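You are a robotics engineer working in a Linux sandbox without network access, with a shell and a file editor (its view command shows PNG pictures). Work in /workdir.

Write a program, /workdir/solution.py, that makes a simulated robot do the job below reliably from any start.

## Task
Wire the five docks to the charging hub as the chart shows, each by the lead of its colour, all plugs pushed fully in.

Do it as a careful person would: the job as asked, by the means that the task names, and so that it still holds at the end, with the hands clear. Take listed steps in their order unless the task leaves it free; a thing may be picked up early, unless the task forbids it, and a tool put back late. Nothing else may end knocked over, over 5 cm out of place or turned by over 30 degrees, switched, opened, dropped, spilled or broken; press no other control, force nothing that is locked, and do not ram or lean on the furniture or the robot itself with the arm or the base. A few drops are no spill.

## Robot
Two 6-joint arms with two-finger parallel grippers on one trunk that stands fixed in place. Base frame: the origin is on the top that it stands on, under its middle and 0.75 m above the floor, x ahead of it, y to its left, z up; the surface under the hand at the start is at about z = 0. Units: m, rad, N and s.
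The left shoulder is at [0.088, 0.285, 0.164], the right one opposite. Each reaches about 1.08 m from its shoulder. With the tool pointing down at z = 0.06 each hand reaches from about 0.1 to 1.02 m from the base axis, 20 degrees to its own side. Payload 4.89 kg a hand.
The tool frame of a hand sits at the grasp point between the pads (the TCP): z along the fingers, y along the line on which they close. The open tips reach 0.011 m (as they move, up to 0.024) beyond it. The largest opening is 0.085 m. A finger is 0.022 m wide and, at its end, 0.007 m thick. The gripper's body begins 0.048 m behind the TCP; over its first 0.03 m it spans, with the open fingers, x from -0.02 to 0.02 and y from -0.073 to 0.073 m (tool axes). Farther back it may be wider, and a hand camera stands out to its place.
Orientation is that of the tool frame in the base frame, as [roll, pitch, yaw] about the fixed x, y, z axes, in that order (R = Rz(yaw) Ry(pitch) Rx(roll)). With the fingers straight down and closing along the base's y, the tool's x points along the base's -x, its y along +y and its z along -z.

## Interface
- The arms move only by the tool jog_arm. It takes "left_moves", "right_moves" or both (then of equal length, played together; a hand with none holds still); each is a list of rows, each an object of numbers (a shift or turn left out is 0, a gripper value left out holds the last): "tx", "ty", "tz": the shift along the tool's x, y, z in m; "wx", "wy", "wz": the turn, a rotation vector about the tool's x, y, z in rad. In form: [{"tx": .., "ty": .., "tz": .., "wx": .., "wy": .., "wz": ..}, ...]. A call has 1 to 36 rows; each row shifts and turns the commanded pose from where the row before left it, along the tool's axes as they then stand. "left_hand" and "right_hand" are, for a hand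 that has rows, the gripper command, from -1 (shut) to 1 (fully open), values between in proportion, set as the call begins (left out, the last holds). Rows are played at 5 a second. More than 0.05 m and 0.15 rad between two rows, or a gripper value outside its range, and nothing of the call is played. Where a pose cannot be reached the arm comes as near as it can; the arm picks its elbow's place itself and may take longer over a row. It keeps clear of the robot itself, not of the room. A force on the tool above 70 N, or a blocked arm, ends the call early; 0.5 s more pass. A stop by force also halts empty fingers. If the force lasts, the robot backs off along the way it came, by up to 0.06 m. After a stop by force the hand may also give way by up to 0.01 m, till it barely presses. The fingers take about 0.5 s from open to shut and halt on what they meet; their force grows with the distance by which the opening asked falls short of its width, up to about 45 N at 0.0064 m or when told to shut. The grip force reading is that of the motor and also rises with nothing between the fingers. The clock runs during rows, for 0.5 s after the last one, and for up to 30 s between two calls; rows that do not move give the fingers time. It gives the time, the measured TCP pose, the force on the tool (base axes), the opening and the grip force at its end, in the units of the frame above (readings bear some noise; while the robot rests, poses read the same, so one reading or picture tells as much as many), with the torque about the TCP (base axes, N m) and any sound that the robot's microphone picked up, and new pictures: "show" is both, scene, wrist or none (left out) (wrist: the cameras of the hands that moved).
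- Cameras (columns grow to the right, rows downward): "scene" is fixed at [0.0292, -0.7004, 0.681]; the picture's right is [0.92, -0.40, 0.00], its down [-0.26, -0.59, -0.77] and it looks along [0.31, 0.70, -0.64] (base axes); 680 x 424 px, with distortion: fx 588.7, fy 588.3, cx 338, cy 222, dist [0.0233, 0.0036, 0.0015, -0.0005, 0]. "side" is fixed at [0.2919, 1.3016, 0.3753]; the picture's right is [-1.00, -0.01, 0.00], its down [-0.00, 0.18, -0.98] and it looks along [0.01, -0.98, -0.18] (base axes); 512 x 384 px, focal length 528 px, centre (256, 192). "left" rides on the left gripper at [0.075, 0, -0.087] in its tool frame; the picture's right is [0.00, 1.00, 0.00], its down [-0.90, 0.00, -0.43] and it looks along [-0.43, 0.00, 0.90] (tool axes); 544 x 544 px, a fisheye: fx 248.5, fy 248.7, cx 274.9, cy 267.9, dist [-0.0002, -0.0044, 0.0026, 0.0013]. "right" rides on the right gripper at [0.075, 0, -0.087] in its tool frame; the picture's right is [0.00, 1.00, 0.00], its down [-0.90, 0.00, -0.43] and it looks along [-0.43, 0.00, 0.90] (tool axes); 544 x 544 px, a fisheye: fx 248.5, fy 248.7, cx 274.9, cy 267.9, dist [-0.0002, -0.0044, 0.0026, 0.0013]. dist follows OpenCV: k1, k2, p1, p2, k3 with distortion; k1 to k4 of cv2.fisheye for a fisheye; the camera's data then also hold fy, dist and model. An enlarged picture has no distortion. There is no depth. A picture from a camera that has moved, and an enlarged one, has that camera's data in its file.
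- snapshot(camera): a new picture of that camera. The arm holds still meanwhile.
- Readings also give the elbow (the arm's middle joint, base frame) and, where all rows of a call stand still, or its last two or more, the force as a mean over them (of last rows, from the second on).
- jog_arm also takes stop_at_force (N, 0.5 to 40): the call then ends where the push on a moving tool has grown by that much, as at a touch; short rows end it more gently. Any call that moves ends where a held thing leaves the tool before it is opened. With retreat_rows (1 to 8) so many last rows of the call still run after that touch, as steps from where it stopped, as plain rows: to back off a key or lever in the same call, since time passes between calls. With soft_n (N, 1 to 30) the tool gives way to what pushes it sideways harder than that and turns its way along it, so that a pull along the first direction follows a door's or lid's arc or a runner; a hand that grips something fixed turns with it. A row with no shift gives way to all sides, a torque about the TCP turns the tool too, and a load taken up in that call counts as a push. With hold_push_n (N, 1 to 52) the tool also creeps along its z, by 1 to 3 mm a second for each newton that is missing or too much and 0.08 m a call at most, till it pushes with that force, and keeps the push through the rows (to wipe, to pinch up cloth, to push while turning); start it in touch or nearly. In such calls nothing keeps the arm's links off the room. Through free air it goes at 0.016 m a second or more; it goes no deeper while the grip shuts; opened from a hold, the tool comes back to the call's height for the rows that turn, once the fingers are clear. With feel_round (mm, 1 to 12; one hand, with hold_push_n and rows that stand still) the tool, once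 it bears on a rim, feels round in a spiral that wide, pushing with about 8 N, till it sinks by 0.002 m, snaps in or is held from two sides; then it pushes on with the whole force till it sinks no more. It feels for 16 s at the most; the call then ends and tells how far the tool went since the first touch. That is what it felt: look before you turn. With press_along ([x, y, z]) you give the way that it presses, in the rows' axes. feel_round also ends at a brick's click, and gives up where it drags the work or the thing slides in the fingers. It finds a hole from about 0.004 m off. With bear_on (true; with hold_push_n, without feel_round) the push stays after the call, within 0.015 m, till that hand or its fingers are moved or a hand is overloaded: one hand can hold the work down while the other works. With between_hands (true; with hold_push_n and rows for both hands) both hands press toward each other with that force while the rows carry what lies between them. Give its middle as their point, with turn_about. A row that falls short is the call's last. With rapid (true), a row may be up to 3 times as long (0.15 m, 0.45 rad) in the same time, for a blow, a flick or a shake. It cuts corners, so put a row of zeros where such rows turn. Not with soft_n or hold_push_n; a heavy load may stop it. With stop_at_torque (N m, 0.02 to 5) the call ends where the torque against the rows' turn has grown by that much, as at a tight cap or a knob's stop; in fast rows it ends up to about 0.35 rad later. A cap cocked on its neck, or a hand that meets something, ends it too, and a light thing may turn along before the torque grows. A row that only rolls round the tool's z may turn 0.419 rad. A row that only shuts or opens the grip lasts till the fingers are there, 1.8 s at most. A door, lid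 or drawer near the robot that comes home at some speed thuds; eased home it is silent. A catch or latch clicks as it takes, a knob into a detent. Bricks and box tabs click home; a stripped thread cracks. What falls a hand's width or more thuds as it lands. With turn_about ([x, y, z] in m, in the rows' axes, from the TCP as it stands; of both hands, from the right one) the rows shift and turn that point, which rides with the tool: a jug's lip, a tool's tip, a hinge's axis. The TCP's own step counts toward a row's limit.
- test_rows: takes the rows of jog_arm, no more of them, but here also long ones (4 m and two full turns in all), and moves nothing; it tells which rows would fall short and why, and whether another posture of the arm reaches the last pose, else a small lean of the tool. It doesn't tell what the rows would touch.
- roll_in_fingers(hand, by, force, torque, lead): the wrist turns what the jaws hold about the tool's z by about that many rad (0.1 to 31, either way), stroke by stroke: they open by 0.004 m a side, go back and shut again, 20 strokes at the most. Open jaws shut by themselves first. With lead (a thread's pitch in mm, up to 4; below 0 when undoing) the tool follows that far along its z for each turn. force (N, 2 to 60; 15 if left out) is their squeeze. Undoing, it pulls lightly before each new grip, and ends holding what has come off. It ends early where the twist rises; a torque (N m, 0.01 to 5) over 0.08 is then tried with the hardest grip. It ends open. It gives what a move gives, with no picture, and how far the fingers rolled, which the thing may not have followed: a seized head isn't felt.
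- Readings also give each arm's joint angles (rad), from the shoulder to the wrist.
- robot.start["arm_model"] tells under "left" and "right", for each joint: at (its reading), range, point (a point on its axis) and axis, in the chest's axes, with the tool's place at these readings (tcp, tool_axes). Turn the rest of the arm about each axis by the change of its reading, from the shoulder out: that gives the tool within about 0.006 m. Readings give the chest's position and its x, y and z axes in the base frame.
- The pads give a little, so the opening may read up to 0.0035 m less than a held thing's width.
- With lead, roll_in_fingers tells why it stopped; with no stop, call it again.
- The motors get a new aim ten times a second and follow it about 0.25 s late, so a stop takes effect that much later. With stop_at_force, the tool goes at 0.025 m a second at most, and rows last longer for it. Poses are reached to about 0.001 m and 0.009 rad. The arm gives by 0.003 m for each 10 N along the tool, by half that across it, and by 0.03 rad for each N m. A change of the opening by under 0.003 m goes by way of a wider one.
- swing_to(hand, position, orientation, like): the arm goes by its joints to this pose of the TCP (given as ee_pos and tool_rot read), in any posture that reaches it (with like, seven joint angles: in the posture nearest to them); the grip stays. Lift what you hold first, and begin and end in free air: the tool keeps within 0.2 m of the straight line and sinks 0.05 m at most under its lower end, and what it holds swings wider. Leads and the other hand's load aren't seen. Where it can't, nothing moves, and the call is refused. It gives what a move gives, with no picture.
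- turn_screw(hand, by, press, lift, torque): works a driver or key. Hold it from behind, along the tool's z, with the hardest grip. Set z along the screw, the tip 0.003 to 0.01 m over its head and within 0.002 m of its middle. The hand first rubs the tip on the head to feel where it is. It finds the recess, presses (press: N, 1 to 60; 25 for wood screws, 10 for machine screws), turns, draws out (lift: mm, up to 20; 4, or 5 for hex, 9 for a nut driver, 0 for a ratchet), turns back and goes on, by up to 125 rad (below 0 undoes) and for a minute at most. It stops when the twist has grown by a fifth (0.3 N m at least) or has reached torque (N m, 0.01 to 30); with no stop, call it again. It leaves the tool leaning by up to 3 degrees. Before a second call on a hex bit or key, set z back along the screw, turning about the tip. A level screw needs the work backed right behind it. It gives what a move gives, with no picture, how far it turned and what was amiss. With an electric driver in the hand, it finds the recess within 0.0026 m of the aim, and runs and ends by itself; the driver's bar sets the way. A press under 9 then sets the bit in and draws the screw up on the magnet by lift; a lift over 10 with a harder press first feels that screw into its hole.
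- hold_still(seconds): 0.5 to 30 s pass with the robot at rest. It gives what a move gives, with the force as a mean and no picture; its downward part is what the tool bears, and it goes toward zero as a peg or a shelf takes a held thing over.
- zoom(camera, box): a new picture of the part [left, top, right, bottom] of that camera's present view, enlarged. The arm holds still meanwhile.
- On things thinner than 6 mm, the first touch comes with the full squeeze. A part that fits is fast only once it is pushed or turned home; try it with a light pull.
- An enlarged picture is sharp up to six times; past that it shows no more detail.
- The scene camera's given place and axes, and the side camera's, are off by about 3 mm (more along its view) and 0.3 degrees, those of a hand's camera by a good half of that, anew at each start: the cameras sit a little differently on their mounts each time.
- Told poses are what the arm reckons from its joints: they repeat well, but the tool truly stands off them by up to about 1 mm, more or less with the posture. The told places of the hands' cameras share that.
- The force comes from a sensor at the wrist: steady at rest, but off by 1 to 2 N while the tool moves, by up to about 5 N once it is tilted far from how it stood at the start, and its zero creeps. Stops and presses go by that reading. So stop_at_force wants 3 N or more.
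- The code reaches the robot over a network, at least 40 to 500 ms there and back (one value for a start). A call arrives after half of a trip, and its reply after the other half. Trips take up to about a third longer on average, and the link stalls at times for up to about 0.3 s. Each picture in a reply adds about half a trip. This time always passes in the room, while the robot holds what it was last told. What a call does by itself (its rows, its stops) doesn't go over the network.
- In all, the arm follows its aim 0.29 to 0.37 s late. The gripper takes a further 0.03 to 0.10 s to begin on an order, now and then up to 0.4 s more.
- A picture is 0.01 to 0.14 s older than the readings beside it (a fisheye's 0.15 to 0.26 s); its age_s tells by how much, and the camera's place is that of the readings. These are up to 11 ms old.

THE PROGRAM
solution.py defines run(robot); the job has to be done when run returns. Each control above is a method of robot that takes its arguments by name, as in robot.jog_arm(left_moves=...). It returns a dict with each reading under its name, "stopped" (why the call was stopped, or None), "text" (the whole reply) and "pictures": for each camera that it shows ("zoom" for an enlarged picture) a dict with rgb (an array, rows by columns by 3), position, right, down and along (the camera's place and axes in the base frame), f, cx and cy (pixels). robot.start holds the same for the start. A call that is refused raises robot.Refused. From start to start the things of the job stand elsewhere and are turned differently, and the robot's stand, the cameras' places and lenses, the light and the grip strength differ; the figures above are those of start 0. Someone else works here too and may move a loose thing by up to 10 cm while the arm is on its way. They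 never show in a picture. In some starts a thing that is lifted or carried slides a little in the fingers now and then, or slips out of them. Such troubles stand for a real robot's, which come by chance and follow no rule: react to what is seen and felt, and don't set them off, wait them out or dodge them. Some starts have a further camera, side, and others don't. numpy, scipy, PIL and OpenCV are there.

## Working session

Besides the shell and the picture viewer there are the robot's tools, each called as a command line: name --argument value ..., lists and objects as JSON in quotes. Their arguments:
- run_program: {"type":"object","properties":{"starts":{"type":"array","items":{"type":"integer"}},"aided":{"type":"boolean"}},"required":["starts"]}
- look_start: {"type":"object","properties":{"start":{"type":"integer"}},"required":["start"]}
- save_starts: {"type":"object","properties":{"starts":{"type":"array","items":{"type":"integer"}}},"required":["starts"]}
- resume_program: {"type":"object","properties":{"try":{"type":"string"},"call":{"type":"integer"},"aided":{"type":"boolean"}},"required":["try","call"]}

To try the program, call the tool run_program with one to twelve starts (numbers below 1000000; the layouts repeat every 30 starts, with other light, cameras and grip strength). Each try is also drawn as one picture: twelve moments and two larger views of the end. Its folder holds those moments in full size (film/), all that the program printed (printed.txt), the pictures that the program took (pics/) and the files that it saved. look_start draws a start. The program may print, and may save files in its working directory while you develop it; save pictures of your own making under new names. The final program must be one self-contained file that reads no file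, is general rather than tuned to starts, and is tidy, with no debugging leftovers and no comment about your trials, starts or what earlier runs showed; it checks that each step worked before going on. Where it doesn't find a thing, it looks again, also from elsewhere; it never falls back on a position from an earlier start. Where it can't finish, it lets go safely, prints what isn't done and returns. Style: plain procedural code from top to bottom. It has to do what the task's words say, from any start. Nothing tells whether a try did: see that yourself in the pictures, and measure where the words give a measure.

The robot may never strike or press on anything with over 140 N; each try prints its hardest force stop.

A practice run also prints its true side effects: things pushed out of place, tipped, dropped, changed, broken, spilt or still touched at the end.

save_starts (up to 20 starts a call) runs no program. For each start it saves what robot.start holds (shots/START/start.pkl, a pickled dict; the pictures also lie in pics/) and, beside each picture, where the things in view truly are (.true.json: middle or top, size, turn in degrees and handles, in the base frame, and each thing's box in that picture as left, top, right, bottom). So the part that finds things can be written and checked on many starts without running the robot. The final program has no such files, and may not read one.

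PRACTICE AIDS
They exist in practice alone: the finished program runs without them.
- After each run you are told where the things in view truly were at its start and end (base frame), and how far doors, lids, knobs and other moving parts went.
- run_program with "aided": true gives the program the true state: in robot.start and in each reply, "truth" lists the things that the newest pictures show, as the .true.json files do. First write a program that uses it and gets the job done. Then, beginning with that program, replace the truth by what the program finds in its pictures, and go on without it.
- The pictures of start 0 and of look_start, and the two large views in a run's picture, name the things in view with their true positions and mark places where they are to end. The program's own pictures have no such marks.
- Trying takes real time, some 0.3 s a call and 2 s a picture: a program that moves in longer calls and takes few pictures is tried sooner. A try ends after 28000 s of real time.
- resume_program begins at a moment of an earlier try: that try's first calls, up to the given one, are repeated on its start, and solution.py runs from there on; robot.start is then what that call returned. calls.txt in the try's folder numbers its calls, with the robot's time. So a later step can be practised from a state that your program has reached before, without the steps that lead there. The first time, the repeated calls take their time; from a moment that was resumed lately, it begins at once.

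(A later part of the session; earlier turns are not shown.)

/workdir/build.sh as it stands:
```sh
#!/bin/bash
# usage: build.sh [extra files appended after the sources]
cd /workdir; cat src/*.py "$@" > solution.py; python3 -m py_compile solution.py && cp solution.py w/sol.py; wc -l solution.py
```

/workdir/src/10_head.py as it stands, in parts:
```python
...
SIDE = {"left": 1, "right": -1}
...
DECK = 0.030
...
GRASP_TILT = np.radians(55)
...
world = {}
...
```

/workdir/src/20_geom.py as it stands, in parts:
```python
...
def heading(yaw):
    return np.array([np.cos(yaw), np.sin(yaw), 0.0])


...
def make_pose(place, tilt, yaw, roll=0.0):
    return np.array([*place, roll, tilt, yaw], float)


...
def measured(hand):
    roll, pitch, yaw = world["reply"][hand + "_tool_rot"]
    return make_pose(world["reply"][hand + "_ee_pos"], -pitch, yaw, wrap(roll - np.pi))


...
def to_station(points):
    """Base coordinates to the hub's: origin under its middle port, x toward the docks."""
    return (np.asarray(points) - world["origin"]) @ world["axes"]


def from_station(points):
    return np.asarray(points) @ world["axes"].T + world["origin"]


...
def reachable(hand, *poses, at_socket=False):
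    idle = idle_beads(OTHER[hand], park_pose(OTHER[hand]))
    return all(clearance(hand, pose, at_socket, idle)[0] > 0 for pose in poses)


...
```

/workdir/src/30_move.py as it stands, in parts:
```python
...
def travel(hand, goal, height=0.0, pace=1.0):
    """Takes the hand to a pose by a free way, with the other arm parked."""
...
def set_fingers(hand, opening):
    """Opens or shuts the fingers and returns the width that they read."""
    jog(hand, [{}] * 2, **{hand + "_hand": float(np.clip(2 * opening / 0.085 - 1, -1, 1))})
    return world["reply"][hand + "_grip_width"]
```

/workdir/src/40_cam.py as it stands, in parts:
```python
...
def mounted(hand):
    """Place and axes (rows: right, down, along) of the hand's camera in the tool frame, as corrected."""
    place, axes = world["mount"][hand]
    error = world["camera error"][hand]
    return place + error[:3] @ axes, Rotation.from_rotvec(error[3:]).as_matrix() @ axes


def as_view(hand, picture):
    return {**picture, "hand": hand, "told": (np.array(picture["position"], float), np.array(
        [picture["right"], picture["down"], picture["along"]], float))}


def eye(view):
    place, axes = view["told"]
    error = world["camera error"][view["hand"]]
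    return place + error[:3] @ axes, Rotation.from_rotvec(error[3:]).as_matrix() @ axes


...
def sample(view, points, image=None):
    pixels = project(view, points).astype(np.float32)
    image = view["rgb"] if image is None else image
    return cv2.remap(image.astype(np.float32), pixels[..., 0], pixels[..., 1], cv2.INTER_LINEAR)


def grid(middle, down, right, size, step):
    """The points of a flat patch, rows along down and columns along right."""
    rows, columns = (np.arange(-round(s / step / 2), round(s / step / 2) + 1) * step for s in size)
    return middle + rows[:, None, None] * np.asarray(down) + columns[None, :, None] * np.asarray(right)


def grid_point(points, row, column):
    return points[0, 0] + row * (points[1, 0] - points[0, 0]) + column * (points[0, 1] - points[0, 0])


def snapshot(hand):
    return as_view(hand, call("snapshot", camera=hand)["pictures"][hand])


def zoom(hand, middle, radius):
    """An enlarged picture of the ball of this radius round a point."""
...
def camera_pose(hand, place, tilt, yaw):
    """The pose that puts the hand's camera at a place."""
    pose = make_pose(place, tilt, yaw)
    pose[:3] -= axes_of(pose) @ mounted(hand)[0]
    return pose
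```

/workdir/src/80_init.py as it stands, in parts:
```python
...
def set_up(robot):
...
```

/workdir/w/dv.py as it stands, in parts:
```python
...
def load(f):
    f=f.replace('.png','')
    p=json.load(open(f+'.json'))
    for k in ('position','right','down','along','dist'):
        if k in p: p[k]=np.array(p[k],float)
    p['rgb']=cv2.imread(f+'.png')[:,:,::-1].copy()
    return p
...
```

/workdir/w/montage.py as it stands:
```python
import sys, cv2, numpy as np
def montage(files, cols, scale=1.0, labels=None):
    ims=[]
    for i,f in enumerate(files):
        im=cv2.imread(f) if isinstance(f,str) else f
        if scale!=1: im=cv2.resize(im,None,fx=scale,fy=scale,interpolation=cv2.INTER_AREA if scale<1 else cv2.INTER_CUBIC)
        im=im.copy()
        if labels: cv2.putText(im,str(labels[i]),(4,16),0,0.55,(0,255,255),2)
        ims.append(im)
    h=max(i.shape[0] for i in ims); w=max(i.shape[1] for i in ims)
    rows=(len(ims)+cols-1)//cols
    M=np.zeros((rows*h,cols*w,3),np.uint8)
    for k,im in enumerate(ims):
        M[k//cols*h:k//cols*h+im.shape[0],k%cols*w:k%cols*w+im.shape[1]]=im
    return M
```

View /workdir/w/m.png

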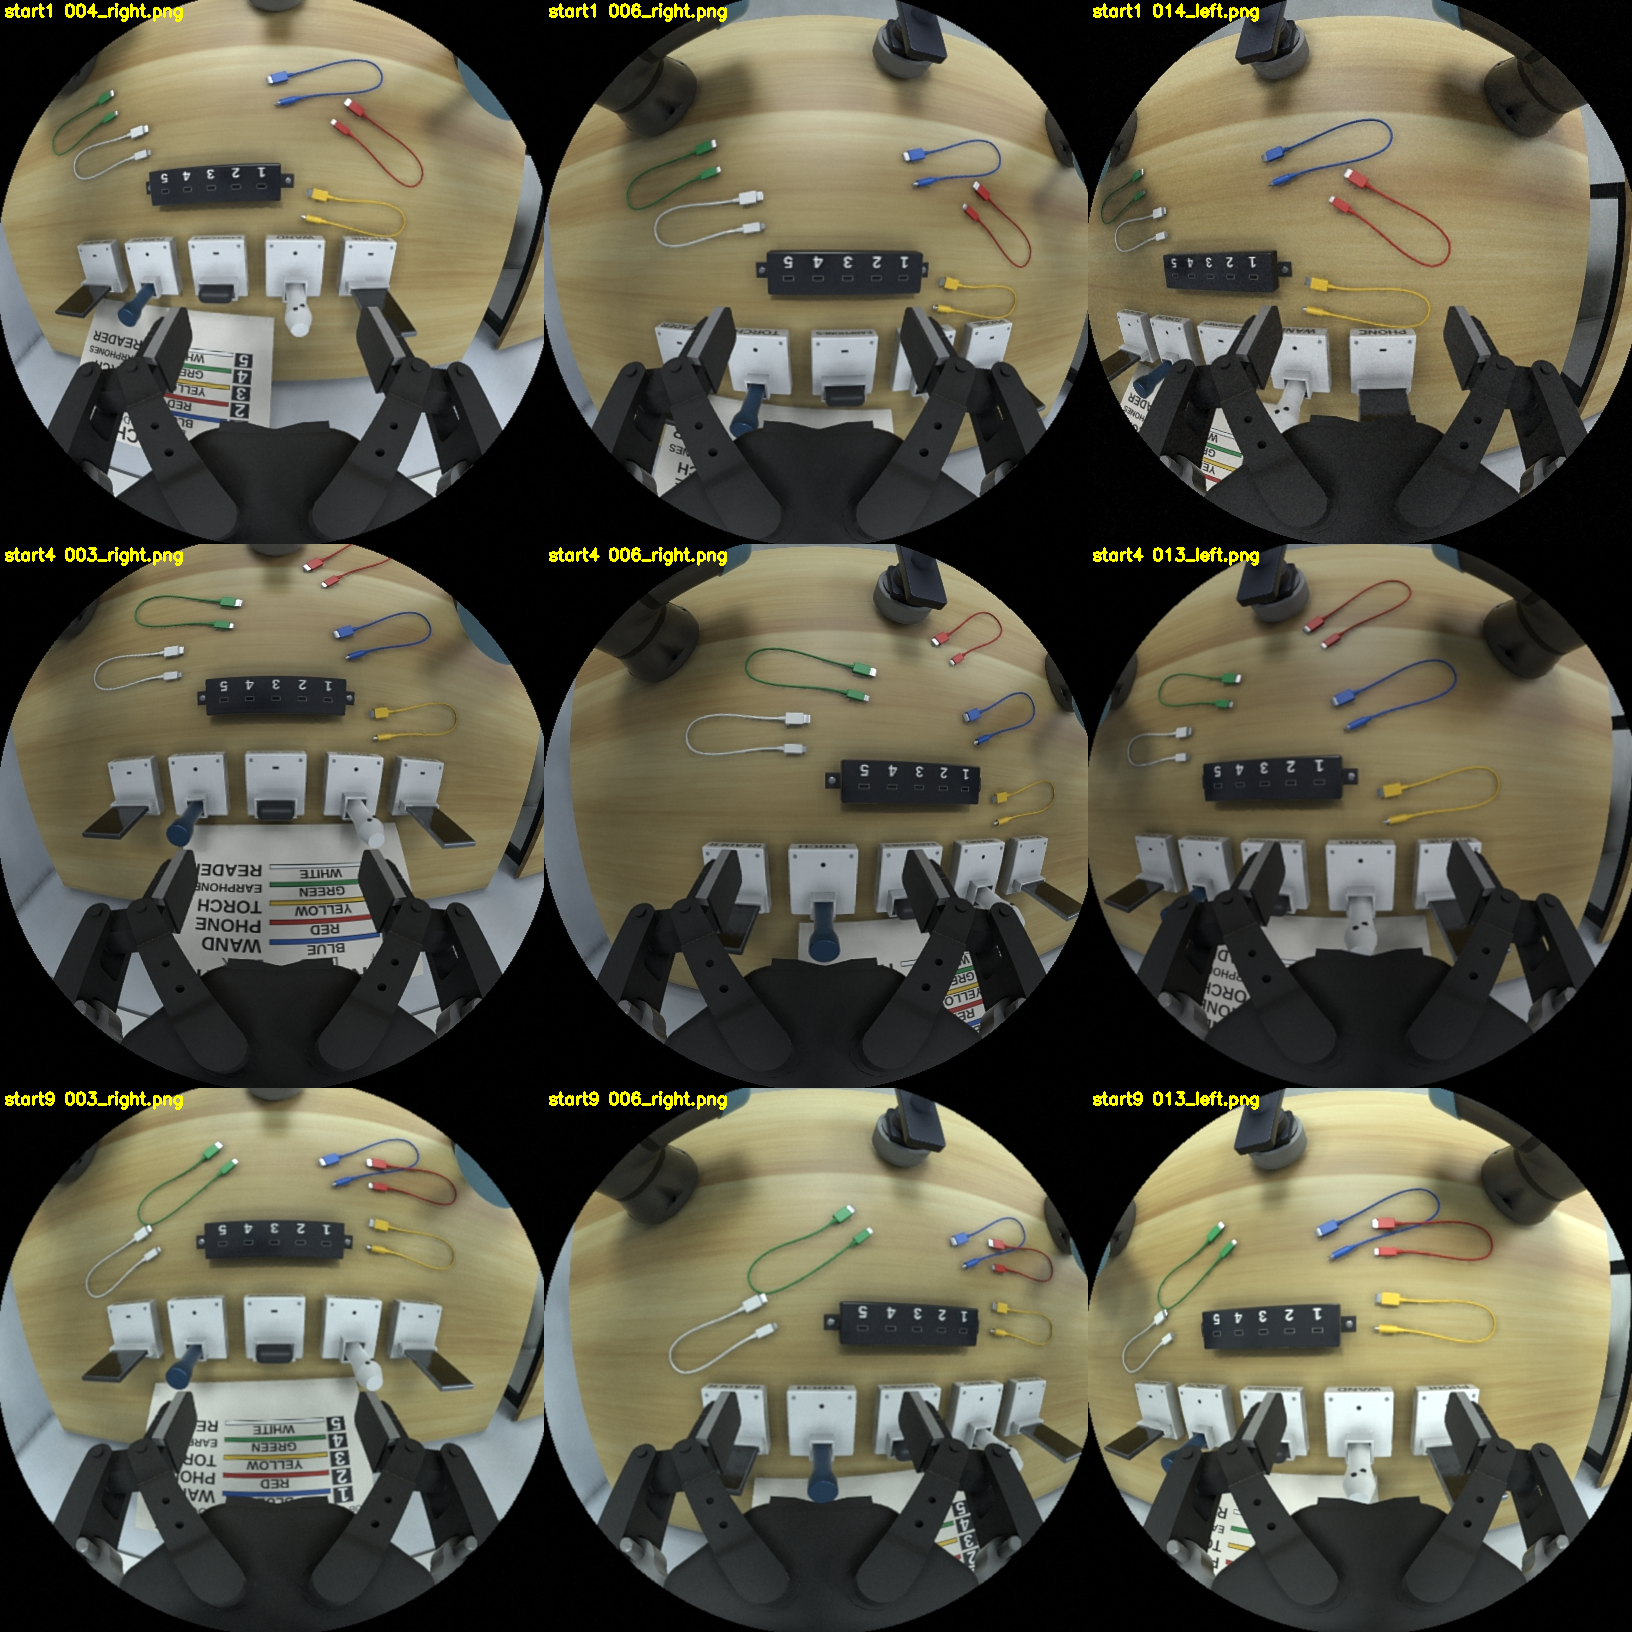

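```bash
cd /workdir; cat > src/50_station.py <<'E'
# ---------------------------------------------------------------- the hub and the docks

def top_view(view, middle, size, step):
    """A level patch as the robot faces it: its points, and the picture laid onto them."""
    points = grid(np.asarray(middle, float), -world["axes"][:, 0], -world["axes"][:, 1], size, step)
    return points, sample(view, points)


def box_shape(size, step, length, width, turn=0.0):
    """A soft-edged rectangle in the middle of a patch, its length across the columns."""
    down, right = grid(np.zeros(2), [1, 0], [0, 1], size, step).transpose(2, 0, 1)
    along, across = right * np.cos(turn) - down * np.sin(turn), right * np.sin(turn) + down * np.cos(turn)
    inside = np.minimum(length / 2 - abs(along), width / 2 - abs(across))
    return np.clip(inside / step + 0.5, 0, 1).astype(np.float32)


def disc_shape(size, step, diameter):
    radius = np.linalg.norm(grid(np.zeros(2), [1, 0], [0, 1], size, step), axis=2)
    return np.clip((diameter / 2 - radius) / step + 0.5, 0, 1).astype(np.float32)


def likeness(image, pattern):
    """Normalised correlation of the pattern, centred on each pixel of the image."""
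    rows, columns = (n // 2 for n in pattern.shape)
    padded = cv2.copyMakeBorder(image.astype(np.float32), rows, rows, columns, columns, cv2.BORDER_REPLICATE)
    return cv2.matchTemplate(padded, pattern.astype(np.float32), cv2.TM_CCOEFF_NORMED)


def peak(score):
    """Row and column of the highest score, between the pixels, and that score."""
    row, column = np.unravel_index(np.argmax(score[1:-1, 1:-1]), np.subtract(score.shape, 2))
    near = score[row:row + 3, column:column + 3]
    offsets = [np.clip((a - c) / min(2 * (a - 2 * b + c), -1e-9), -0.5, 0.5) for a, b, c in (near[:, 1], near[1])]
    return row + 1 + offsets[0], column + 1 + offsets[1], float(near[1, 1])


def set_station(place, yaw):
    world["origin"] = np.array([place[0], place[1], 0.0])
    world["axes"] = Rotation.from_euler("z", yaw).as_matrix()
    world["yaw"] = yaw


def spot_hub(view):
    """Sets the station's frame roughly, from the hub's dark top. False if the view does not show it."""
    set_station([0, 0], 0.0)
    step, size = 0.002, (0.12, 0.28)
    points, image = top_view(view, [0.33, 0.0, DECK], (0.5, 0.8), step)
    grey = image.mean(axis=2)
    dark = np.clip((0.7 - grey / np.median(grey)) / 0.25, 0, 1)
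    row, column, score, yaw = max(
        ((*peak(likeness(dark, box_shape(size, step, 0.215, 0.058, yaw))), yaw) for yaw in np.arange(-0.4, 0.41, 0.02)),
        key=lambda found: found[2])
    set_station(grid_point(points, row, column) + 0.006 * heading(yaw), yaw)
    return score > 0.7


def spot_docks(view):
    """The rough places of the five sockets, dark spots on white, from left to right; or None."""
    step, size = 0.001, (0.036, 0.036)
    points, image = top_view(view, from_station([0.11, 0.0, DECK]), (0.12, 0.8), step)
    blue = cv2.GaussianBlur(image[..., 2], (0, 0), 1.0)
    ring = (disc_shape(size, step, 0.034) - disc_shape(size, step, 0.02) > 0.5).astype(np.uint8)
    score = (cv2.erode(blue, ring) - blue) / np.median(blue)
    places = []
    for _ in range(5):
        row, column, contrast = peak(score)
        if contrast < 0.2:
            return None
        places.append(grid_point(points, row, column))
        score[:, max(int(column) - 60, 0):int(column) + 60] = -1
    return sorted(places, key=lambda place: -to_station(place)[1])


E
cat > w/off.py <<'E'
import glob, json, os, sys
import numpy as np, cv2
G={}
src=''.join(open(f).read() for f in sorted(glob.glob('/workdir/src/*.py')))
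exec(compile(src,'srcall','exec'),globals())
np.set_printoptions(precision=4, suppress=True, linewidth=200)
from montage import montage
def load_view(f,hand=None):
    f=f.replace('.png','')
    p=json.load(open(f+'.json'))
    p['rgb']=cv2.imread(f+'.png')[:,:,::-1].copy()
    if hand is None: hand='left' if f.endswith('left') else 'right'
    return as_view(hand,p)
def fresh():
    world.clear(); world.update({"camera error":{h:np.zeros(6) for h in SIDE},"origin":np.zeros(3),"axes":np.eye(3),"yaw":0.0,"wiring":[]})
def pics(run):
    return [x for x in sorted(glob.glob(f'/workdir/runs/{run}/pics/*.png')) if '/000_' not in x]
def bgr(im,gain=1): 
    im=np.clip(np.asarray(im,float)*gain,0,255).astype(np.uint8)
    return im[:,:,::-1].copy() if im.ndim==3 else cv2.cvtColor(im,cv2.COLOR_GRAY2BGR)
E
cd w; python3 - <<'E'
from off import *
import time
for s in (1,4,9,10,12,14,15,16,22,23,25,29):
    fresh(); v=load_view(pics(f'008_start{s}')[0]); t=time.time()
    ok=spot_hub(v); d=spot_docks(v)
    print(s,ok,world['origin'],round(np.degrees(world['yaw']),1),None if d is None else to_station(d)[:,:2].round(3).tolist(),round(time.time()-t,2))
E
```

```text
1 True [ 0.3818 -0.3804  0.    ] -13.8 None 0.26
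4 True [0.256  0.3966 0.    ] 5.7 None 0.17
9 True [0.1035 0.1637 0.    ] -22.9 None 0.17
10 True [ 0.291  -0.3972  0.    ] -21.8 None 0.18
12 True [ 0.3514 -0.3933  0.    ] -22.9 None 0.17
14 True [ 0.3859 -0.3261  0.    ] -22.9 None 0.17
15 True [ 0.2895 -0.0021  0.    ] 1.1 [[0.1, 0.265], [0.097, 0.132], [0.094, -0.002], [0.092, -0.136], [0.089, -0.27]] 0.16
16 True [0.1557 0.1611 0.    ] -18.3 None 0.16
22 True [0.1475 0.1573 0.    ] -22.9 None 0.16
23 True [0.1095 0.1676 0.    ] -22.9 None 0.16
25 True [ 0.4916 -0.3743  0.    ] -22.9 None 0.16
29 True [0.1696 0.0978 0.    ] -21.8 None 0.17
```

```bash
cd /workdir; python3 - <<'E'
s=open('src/50_station.py').read()
a=s.index('def likeness'); b=s.index('def peak')
s=s[:a]+'''def likeness(image, pattern, noise):
    """Normalised correlation of a pattern centred on each pixel; contrast under the noise counts little."""
    image, pattern = image.astype(np.float32), (pattern - pattern.mean()).astype(np.float32)
    mean, square = (cv2.blur(part, pattern.shape[::-1]) for part in (image, image * image))
    spread = np.sqrt(np.maximum(square - mean * mean, 0) + noise ** 2)
    return cv2.filter2D(image, -1, pattern / pattern.size / pattern.std()) / spread


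'''+s[b:]
s=s.replace('''    row, column, score, yaw = max(
        ((*peak(likeness(dark, box_shape(size, step, 0.215, 0.058, yaw))), yaw) for yaw in np.arange(-0.4, 0.41, 0.02)),
        key=lambda found: found[2])
''','''    fits = [(*peak(likeness(dark, box_shape(size, step, 0.215, 0.06, yaw), 0.1)), yaw)
            for yaw in np.arange(-0.4, 0.41, 0.01)]
    row, column, score, yaw = max(fits, key=lambda fit: fit[2])
''').replace("    return score > 0.7","    world['dbg']=score\n    return score > 0.7")
open('src/50_station.py','w').write(s)
E
cd w; cat > t1.py <<'E'
from off import *
import time
for s in (1,4,9,10,12,14,15,16,22,23,25,29):
    fresh(); v=load_view(pics(f'008_start{s}')[0]); t=time.time()
    ok=spot_hub(v); d=spot_docks(v)
    print(s,ok,round(world['dbg'],2),world['origin'],round(np.degrees(world['yaw']),1),None if d is None else to_station(d)[:,:2].round(3).tolist(),round(time.time()-t,2))
E
python3 t1.py
```

```text
1 True 0.81 [ 0.3823 -0.1001  0.    ] 0.0 [[0.105, 0.27], [0.105, 0.134], [0.104, -0.002], [0.104, -0.138], [0.104, -0.274]] 0.39
4 True 0.79 [0.3352 0.0005 0.    ] 1.7 [[0.108, 0.266], [0.104, 0.131], [0.1, -0.003], [0.096, -0.138], [0.092, -0.272]] 0.39
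9 True 0.81 [ 0.3342 -0.0017  0.    ] 0.0 [[0.1, 0.267], [0.1, 0.134], [0.1, 0.0], [0.1, -0.134], [0.1, -0.268]] 0.37
10 True 0.81 [ 0.3362 -0.0503  0.    ] 0.0 [[0.1, 0.268], [0.1, 0.133], [0.099, -0.001], [0.099, -0.135], [0.099, -0.268]] 0.39
12 True 0.81 [ 0.3367 -0.0009  0.    ] 0.0 [[0.102, 0.272], [0.101, 0.135], [0.101, 0.0], [0.101, -0.136], [0.101, -0.271]] 0.41
14 True 0.82 [ 0.3782 -0.0485  0.    ] 0.0 [[0.109, 0.269], [0.109, 0.134], [0.109, -0.001], [0.108, -0.134], [0.108, -0.268]] 0.39
15 True 0.82 [ 0.2886 -0.0025  0.    ] 0.0 [[0.095, 0.268], [0.095, 0.134], [0.095, 0.001], [0.095, -0.134], [0.096, -0.268]] 0.39
16 True 0.82 [0.3783 0.0481 0.    ] 2.9 [[0.12, 0.265], [0.113, 0.13], [0.106, -0.006], [0.099, -0.141], [0.092, -0.277]] 0.39
22 True 0.84 [ 0.3816 -0.0011  0.    ] 0.0 [[0.104, 0.27], [0.104, 0.135], [0.104, 0.0], [0.104, -0.134], [0.104, -0.268]] 0.41
23 True 0.82 [ 0.3838 -0.1015  0.    ] 0.0 [[0.103, 0.268], [0.103, 0.133], [0.103, -0.001], [0.103, -0.136], [0.104, -0.271]] 0.43
25 True 0.82 [0.3779 0.0482 0.    ] 2.9 [[0.119, 0.264], [0.112, 0.129], [0.105, -0.004], [0.098, -0.139], [0.092, -0.275]] 0.39
29 True 0.82 [ 0.3804 -0.0517  0.    ] 0.0 [[0.103, 0.269], [0.103, 0.134], [0.103, 0.0], [0.103, -0.135], [0.103, -0.27]] 0.37
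```

```bash
cd /workdir; sed -i "/world\['dbg'\]=score/d" src/50_station.py
cat > w/dbg.py <<'E'


import time, pickle, json
np.set_printoptions(precision=4, suppress=True, linewidth=200)
_call = call
DBG = {"n": 0, "truth": {}, "t0": time.time(), "pic": 0}
def log(*a):
    with open("log.txt", "a") as f:
        print(*a, file=f)
def call(name, **arguments):
    r = _call(name, **arguments)
    DBG["n"] += 1
    for t in r.get("truth") or []:
        DBG["truth"][t["name"]] = t
    if r.get("pictures"):
        DBG["pic"] += 1
        with open("truth.jsonl", "a") as f:
            f.write(json.dumps({"n": DBG["n"], "pic": DBG["pic"], "tag": DBG.get("tag"), "truth": r.get("truth"),
              "cam": {h: e.tolist() for h, e in world["camera error"].items()}, "origin": world["origin"].tolist(), "yaw": world.get("yaw", 0),
              "hand": arguments.get("camera"), "pose": {h: measured(h).tolist() for h in SIDE}}) + "\n")
    ex = [l[:130] for l in r["text"].split("\n") if l and not l.startswith(("left_", "right_", "chest", "clock", "left j", "right j"))]
    hand = next((h for h in SIDE if h + "_moves" in arguments), None)
    if hand:
        m = measured(hand)
        log(f"  [{DBG['n']}] t={r['clock']} {hand} n={len(arguments[hand+'_moves'])} {m[:3]} {np.degrees(m[3:]).round(1)} F={r[hand+'_force']} w={r[hand+'_grip_width']}", {k: v for k, v in arguments.items() if not k.endswith("moves") and k != "press_along"} or "", ex or "")
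    else:
        log(f"  [{DBG['n']}] pic{DBG['pic']} {name} {arguments}")
    return r
E
cat > w/exp2.py <<'E'
def run(robot):
    set_up(robot)
    travel('right', camera_pose('right',[0.33,0,0.42],0.0,np.pi))
    DBG['tag']='overview'
    view=snapshot('right')
    spot_hub(view); docks=spot_docks(view)
    world['fixtures']=np.array([[[-0.04,-0.13,0],[0.03,0.13,0.03]],[[0.075,-0.33,0],[0.2,0.33,0.033]],[[0.14,-0.33,0],[0.2,0.33,0.19]],[[0.23,-0.35,0],[0.5,0.35,0.15]],[[0.29,-0.35,0],[0.5,0.35,0.28]]])
    H=from_station([0,0,DECK])
    for hand in ('right','left'):
        for k,(turn,h,tilt) in enumerate(((0,0.2,0),(1.2,0.2,0),(1.2,0.36,0),(0,0.36,-0.35),(-1.2,0.36,0),(-1.2,0.2,0))):
            yaw=np.pi+turn
            place=H+[0,0,h-DECK]+heading(yaw)*(-np.tan(tilt)*(h-DECK))
            try: travel(hand,camera_pose(hand,place,tilt,yaw))
            except Trouble as t: log('skip',hand,k,t); continue
            DBG['tag']=f'cal {k}'
            zoom(hand,H,0.1)
        if hand=='right':
            for i,d in enumerate(docks):
                travel(hand,camera_pose(hand,d+[-0.13,0,0.17],-0.4,np.pi))
                DBG['tag']=f'dock {i}'
                zoom(hand,d+[-0.01,0,-0.005],0.06)
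            travel(hand,camera_pose(hand,from_station([0.10,0,0.40]),np.radians(-42),np.pi))
            DBG['tag']='chart0'
            snapshot(hand)
            DBG['tag']='chart1'
            zoom(hand,from_station([0.30,0,0.1]),0.22)
        travel(hand, camera_pose(hand,[0.27,0.14*SIDE[hand],0.36],np.radians(15),np.pi))
        DBG['tag']='leads'
        snapshot(hand)
        for name,t in list(DBG['truth'].items()):
            if 'plug' in name and (name.split()[0] in ('green','white'))==(hand=='right'):
                DBG['tag']='plug '+name
                zoom(hand,np.array(t['centre']),0.05)
        world['fixtures']=world['fixtures']
    for name,t in list(DBG['truth'].items()):
        if 'plug' in name and name.split()[0] in ('white','yellow','red'):
            a=np.radians(t['yaw']); yaw=a+np.pi/2
            pose=make_pose(np.array(t['centre'])*[1,1,0]-0.017*heading(yaw)+[0,0,0.0635],GRASP_TILT,yaw)
            for hand in ('left','right'):
                if reachable(hand,pose,pose-[0,0,0.04,0,0,0]):
                    try:
                        travel(hand,pose,0.15); set_fingers(hand,0.036)
                    except Trouble as e: log('skip',e); continue
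                    DBG['tag']='pre '+name
                    zoom(hand,np.array(t['centre']),0.04)
                    break
E
./build.sh w/dbg.py w/exp2.py
```

```text
549 solution.py
```

run_program --starts '[31,34,39,45,46,55]' --aided true

```text
start 31: the program ran to its end; ended at 76 s after 68 calls; force stops 0; side effects: none; picture: runs/009_start31/film.png
truly, at the start (base frame, m): red charging lead middle [0.312, 0.207, 0.002]; red wide plug middle [0.238, 0.133, 0.005], turned 147.0 degrees; red small plug middle [0.275, 0.11, 0.004], turned 147.0 degrees; blue charging lead middle [0.182, 0.113, 0.002]; blue wide plug middle [0.191, 0.008, 0.005], turned -163.0 degrees; blue small plug middle [0.233, 0.02, 0.006], turned -163.0 degrees; green charging lead middle [0.223, -0.411, 0.002]; green wide plug middle [0.177, -0.317, 0.005], turned 14.0 degrees; green small plug middle [0.22, -0.307, 0.004], turned 14.0 degrees; yellow charging lead middle [0.428, 0.173, 0.002]; yellow wide plug middle [0.39, 0.076, 0.005], turned 168.0 degrees; yellow small plug middle [0.433, 0.066, 0.006], turned 168.0 degrees; white charging lead middle [0.296, -0.341, 0.002]; white wide plug middle [0.262, -0.241, 0.005], turned 7.0 degrees; white small plug middle [0.306, -0.237, 0.004], turned 7.0 degrees; docked phone middle [0.548, 0.17, 0.105], turned -90.0 degrees
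truly, at the end (base frame, m): red charging lead middle [0.312, 0.207, 0.002]; red wide plug middle [0.238, 0.133, 0.005], turned 147.0 degrees; red small plug middle [0.275, 0.11, 0.004], turned 147.0 degrees; blue charging lead middle [0.182, 0.113, 0.002]; blue wide plug middle [0.191, 0.008, 0.005], turned -163.0 degrees; blue small plug middle [0.233, 0.02, 0.006], turned -163.0 degrees; green charging lead middle [0.223, -0.411, 0.002]; green wide plug middle [0.177, -0.317, 0.005], turned 14.0 degrees; green small plug middle [0.22, -0.307, 0.004], turned 14.0 degrees; yellow charging lead middle [0.428, 0.173, 0.002]; yellow wide plug middle [0.39, 0.076, 0.005], turned 168.0 degrees; yellow small plug middle [0.433, 0.066, 0.006], turned 168.0 degrees; white charging lead middle [0.296, -0.341, 0.002]; white wide plug middle [0.262, -0.241, 0.005], turned 7.0 degrees; white small plug middle [0.306, -0.237, 0.004], turned 7.0 degrees; docked torch middle [0.548, -0.235, 0.088], turned -90.0 degrees

start 34: the program ran to its end; ended at 68 s after 55 calls; force stops 0; side effects: none; picture: runs/009_start34/film.png
truly, at the start (base frame, m): red charging lead middle [0.021, 0.159, 0.002]; red wide plug middle [0.068, 0.065, 0.005], turned -141.0 degrees; red small plug middle [0.102, 0.093, 0.004], turned -141.0 degrees; blue charging lead middle [0.178, 0.216, 0.002]; blue wide plug middle [0.201, 0.113, 0.005], turned -155.0 degrees; blue small plug middle [0.241, 0.132, 0.006], turned -155.0 degrees; green charging lead middle [0.146, -0.183, 0.002]; green wide plug middle [0.148, -0.078, 0.005], turned -13.0 degrees; green small plug middle [0.191, -0.089, 0.004], turned -13.0 degrees; yellow charging lead middle [0.337, 0.287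, 0.002]; yellow wide plug middle [0.337, 0.181, 0.005], turned -168.0 degrees; yellow small plug middle [0.38, 0.19, 0.006], turned -168.0 degrees; white charging lead middle [0.245, -0.28, 0.002]; white wide plug middle [0.228, -0.176, 0.005], turned -3.0 degrees; white small plug middle [0.272, -0.18, 0.004], turned -3.0 degrees; docked torch middle [0.498, -0.135, 0.088], turned -90.0 degrees
truly, at the end (base frame, m): red charging lead middle [0.021, 0.159, 0.002]; red wide plug middle [0.068, 0.065, 0.005], turned -141.0 degrees; red small plug middle [0.102, 0.093, 0.004], turned -141.0 degrees; blue charging lead middle [0.178, 0.216, 0.002]; blue wide plug middle [0.201, 0.113, 0.005], turned -155.0 degrees; blue small plug middle [0.241, 0.132, 0.006], turned -155.0 degrees; green charging lead middle [0.146, -0.183, 0.002]; green wide plug middle [0.148, -0.078, 0.005], turned -13.0 degrees; green small plug middle [0.191, -0.089, 0.004], turned -13.0 degrees; yellow charging lead middle [0.337, 0.287, 0.002]; yellow wide plug middle [0.337, 0.181, 0.005], turned -168.0 degrees; yellow small plug middle [0.38, 0.19, 0.006], turned -168.0 degrees; white charging lead middle [0.245, -0.28, 0.002]; white wide plug middle [0.228, -0.176, 0.005], turned -3.0 degrees; white small plug middle [0.272, -0.18, 0.004], turned -3.0 degrees; docked wand middle [0.498, 0.135, 0.093], turned -90.0 degrees

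start 39: the program ran to its end; ended at 96 s after 65 calls; force stops 0; side effects: none; picture: runs/009_start39/film.png
truly, at the start (base frame, m): red charging lead middle [0.185, 0.28, 0.003]; red wide plug middle [0.167, 0.177, 0.005], turned -177.0 degrees; red small plug middle [0.211, 0.18, 0.004], turned -178.0 degrees; blue charging lead middle [0.147, 0.195, 0.002]; blue wide plug middle [0.173, 0.093, 0.005], turned -154.0 degrees; blue small plug middle [0.212, 0.112, 0.006], turned -154.0 degrees; green charging lead middle [0.228, -0.177, 0.002]; green wide plug middle [0.156, -0.104, 0.005], turned 40.0 degrees; green small plug middle [0.191, -0.077, 0.004], turned 40.0 degrees; yellow charging lead middle [0.312, 0.282, 0.002]; yellow wide plug middle [0.282, 0.182, 0.005], turned 175.0 degrees; yellow small plug middle [0.325, 0.178, 0.006], turned 175.0 degrees; white charging lead middle [0.351, -0.322, 0.002]; white wide plug middle [0.29, -0.237, 0.005], turned 24.0 degrees; white small plug middle [0.33, -0.22, 0.004], turned 24.0 degrees; docked phone middle [0.498, 0.27, 0.105], turned -90.0 degrees
truly, at the end (base frame, m): red charging lead middle [0.185, 0.28, 0.003]; red wide plug middle [0.167, 0.177, 0.005], turned -177.0 degrees; red small plug middle [0.211, 0.18, 0.004], turned -178.0 degrees; blue charging lead middle [0.147, 0.195, 0.002]; blue wide plug middle [0.173, 0.093, 0.005], turned -154.0 degrees; blue small plug middle [0.212, 0.112, 0.006], turned -154.0 degrees; green charging lead middle [0.228, -0.177, 0.002]; green wide plug middle [0.156, -0.104, 0.005], turned 40.0 degrees; green small plug middle [0.191, -0.077, 0.004], turned 40.0 degrees; yellow charging lead middle [0.312, 0.282,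 0.002]; yellow wide plug middle [0.282, 0.182, 0.005], turned 175.0 degrees; yellow small plug middle [0.325, 0.178, 0.006], turned 175.0 degrees; white charging lead middle [0.351, -0.322, 0.002]; white wide plug middle [0.29, -0.237, 0.005], turned 24.0 degrees; white small plug middle [0.33, -0.22, 0.004], turned 24.0 degrees; docked reader middle [0.498, -0.27, 0.093], turned -90.0 degrees

start 45: the program crashed; ended at 21 s after 15 calls; force stops 0; side effects: none; picture: runs/009_start45/film.png
truly, at the start (base frame, m): red charging lead middle [0.068, 0.217, 0.002]; red wide plug middle [0.02, 0.124, 0.005], turned 165.0 degrees; red small plug middle [0.062, 0.113, 0.004], turned 165.0 degrees; blue charging lead middle [0.138, 0.182, 0.002]; blue wide plug middle [0.126, 0.078, 0.005], turned -174.0 degrees; blue small plug middle [0.17, 0.082, 0.006], turned -174.0 degrees; green charging lead middle [0.226, -0.229, 0.002]; green wide plug middle [0.178, -0.136, 0.005], turned 15.0 degrees; green small plug middle [0.221, -0.126, 0.004], turned 15.0 degrees; yellow charging lead middle [0.283, 0.289, 0.002]; yellow wide plug middle [0.249, 0.19, 0.005], turned 173.0 degrees; yellow small plug middle [0.293, 0.184, 0.006], turned 173.0 degrees; white charging lead middle [0.151, -0.225, 0.002]; white wide plug middle [0.091, -0.139, 0.005], turned 23.0 degrees; white small plug middle [0.132, -0.123, 0.004], turned 23.0 degrees; docked phone middle [0.448, 0.27, 0.105], turned -90.0 degrees
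truly, at the end (base frame, m): red charging lead middle [0.068, 0.217, 0.002]; red wide plug middle [0.02, 0.124, 0.005], turned 165.0 degrees; red small plug middle [0.062, 0.113, 0.004], turned 165.0 degrees; blue charging lead middle [0.138, 0.182, 0.002]; blue wide plug middle [0.126, 0.078, 0.005], turned -174.0 degrees; blue small plug middle [0.17, 0.082, 0.006], turned -174.0 degrees; green charging lead middle [0.226, -0.229, 0.002]; green wide plug middle [0.178, -0.136, 0.005], turned 15.0 degrees; green small plug middle [0.221, -0.126, 0.004], turned 15.0 degrees; yellow charging lead middle [0.283, 0.289, 0.002]; yellow wide plug middle [0.249, 0.19, 0.005], turned 173.0 degrees; yellow small plug middle [0.293, 0.184, 0.006], turned 173.0 degrees; white charging lead middle [0.151, -0.225, 0.002]; white wide plug middle [0.091, -0.139, 0.005], turned 23.0 degrees; white small plug middle [0.132, -0.123, 0.004], turned 23.0 degrees; docked torch middle [0.448, -0.135, 0.088], turned -90.0 degrees
Traceback (most recent call last):
  File "solution.py", line 522, in run
    travel(hand,camera_pose(hand,d+[-0.13,0,0.17],-0.4,np.pi))
    ~~~~~~^^^^^^^^^^^^^^^^^^^^^^^^^^^^^^^^^^^^^^^^^^^^^^^^^^^^
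  File "solution.py", line 288, in travel
    raise Trouble(f"no free way for the {mover} hand")
<run_path>.Trouble: no free way for the right hand

start 46: the program ran to its end; ended at 95 s after 72 calls; force stops 0; side effects: none; picture: runs/009_start46/film.png
truly, at the start (base frame, m): red charging lead middle [0.298, 0.366, 0.002]; red wide plug middle [0.241, 0.277, 0.005], turned 159.0 degrees; red small plug middle [0.282, 0.263, 0.004], turned 157.0 degrees; blue charging lead middle [0.299, 0.209, 0.002]; blue wide plug middle [0.223, 0.135, 0.005], turned 148.0 degrees; blue small plug middle [0.26, 0.111, 0.006], turned 148.0 degrees; green charging lead middle [0.142, -0.251, 0.002]; green wide plug middle [0.154, -0.147, 0.005], turned -19.0 degrees; green small plug middle [0.195, -0.162, 0.004], turned -18.0 degrees; yellow charging lead middle [0.386, 0.323, 0.002]; yellow wide plug middle [0.361, 0.221, 0.005], turned 178.0 degrees; yellow small plug middle [0.405, 0.22, 0.006], turned 178.0 degrees; white charging lead middle [0.39, -0.238, 0.002]; white wide plug middle [0.337, -0.147, 0.005], turned 18.0 degrees; white small plug middle [0.379, -0.135, 0.004], turned 18.0 degrees; docked torch middle [0.548, -0.085, 0.088], turned -90.0 degrees
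truly, at the end (base frame, m): red charging lead middle [0.298, 0.366, 0.002]; red wide plug middle [0.241, 0.277, 0.005], turned 159.0 degrees; red small plug middle [0.282, 0.263, 0.004], turned 157.0 degrees; blue charging lead middle [0.299, 0.209, 0.002]; blue wide plug middle [0.223, 0.135, 0.005], turned 148.0 degrees; blue small plug middle [0.26, 0.111, 0.006], turned 148.0 degrees; green charging lead middle [0.142, -0.251, 0.002]; green wide plug middle [0.154, -0.147, 0.005], turned -19.0 degrees; green small plug middle [0.195, -0.162, 0.004], turned -18.0 degrees; yellow charging lead middle [0.386, 0.323, 0.002]; yellow wide plug middle [0.361, 0.221, 0.005], turned 178.0 degrees; yellow small plug middle [0.405, 0.22, 0.006], turned 178.0 degrees; white charging lead middle [0.39, -0.238, 0.002]; white wide plug middle [0.337, -0.147, 0.005], turned 18.0 degrees; white small plug middle [0.379, -0.135, 0.004], turned 18.0 degrees; docked torch middle [0.548, -0.085, 0.088], turned -90.0 degrees

start 55: the program ran to its end; ended at 77 s after 65 calls; force stops 0; side effects: none; picture: runs/009_start55/film.png
truly, at the start (base frame, m): red charging lead middle [0.293, 0.385, 0.002]; red wide plug middle [0.282, 0.281, 0.005], turned -174.0 degrees; red small plug middle [0.326, 0.286, 0.004], turned -174.0 degrees; blue charging lead middle [0.238, 0.272, 0.002]; blue wide plug middle [0.25, 0.167, 0.005], turned -161.0 degrees; blue small plug middle [0.291, 0.181, 0.006], turned -162.0 degrees; green charging lead middle [0.132, -0.144, 0.002]; green wide plug middle [0.156, -0.042, 0.005], turned -25.0 degrees; green small plug middle [0.195, -0.062, 0.004], turned -25.0 degrees; yellow charging lead middle [0.42, 0.366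, 0.002]; yellow wide plug middle [0.392, 0.265, 0.005], turned 177.0 degrees; yellow small plug middle [0.436, 0.262, 0.006], turned 177.0 degrees; white charging lead middle [0.354, -0.228, 0.002]; white wide plug middle [0.346, -0.123, 0.005], turned -8.0 degrees; white small plug middle [0.389, -0.131, 0.004], turned -8.0 degrees; docked torch middle [0.548, -0.085, 0.088], turned -90.0 degrees
truly, at the end (base frame, m): red charging lead middle [0.293, 0.385, 0.002]; red wide plug middle [0.282, 0.281, 0.005], turned -174.0 degrees; red small plug middle [0.326, 0.286, 0.004], turned -174.0 degrees; blue charging lead middle [0.238, 0.272, 0.002]; blue wide plug middle [0.25, 0.167, 0.005], turned -161.0 degrees; blue small plug middle [0.291, 0.181, 0.006], turned -162.0 degrees; green charging lead middle [0.132, -0.144, 0.002]; green wide plug middle [0.156, -0.042, 0.005], turned -25.0 degrees; green small plug middle [0.195, -0.062, 0.004], turned -25.0 degrees; yellow charging lead middle [0.42, 0.366, 0.002]; yellow wide plug middle [0.392, 0.265, 0.005], turned 177.0 degrees; yellow small plug middle [0.436, 0.262, 0.006], turned 177.0 degrees; white charging lead middle [0.354, -0.228, 0.002]; white wide plug middle [0.346, -0.123, 0.005], turned -8.0 degrees; white small plug middle [0.389, -0.131, 0.004], turned -8.0 degrees; docked torch middle [0.548, -0.085, 0.088], turned -90.0 degrees
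```

```bash
cd /workdir/w; cat >> off.py <<'E'
def records(run):
    fs=pics(run); rs=[json.loads(l) for l in open(f'/workdir/runs/{run}/truth.jsonl')]
    assert len(fs)==len(rs),(len(fs),len(rs))
    T={}
    for f,r in zip(fs,rs):
        r['file']=f
        for t in r['truth'] or []: T[t['name']]=t
        r['T']=dict(T)
    return rs
def view_of(r): return load_view(r['file'],r['hand'])
def restore(r):
    fresh(); set_station(r['origin'],r['yaw'])
    for h in SIDE: world['camera error'][h]=np.array(r['cam'][h])
E
grep -h skip ../runs/009*/log.txt; python3 - <<'E'
from off import *
rs=records('009_start34')
sel=[r for r in rs if r['tag'].startswith(('cal','dock','chart'))][:13]
cv2.imwrite('m.png',montage([r['file'] for r in sel],4,0.75,[r['hand']+r['tag'] for r in sel]))
E
```

```text
skip no free way for the left hand
skip no free way for the left hand
skip the left hand did not arrive: the hand fell short
```

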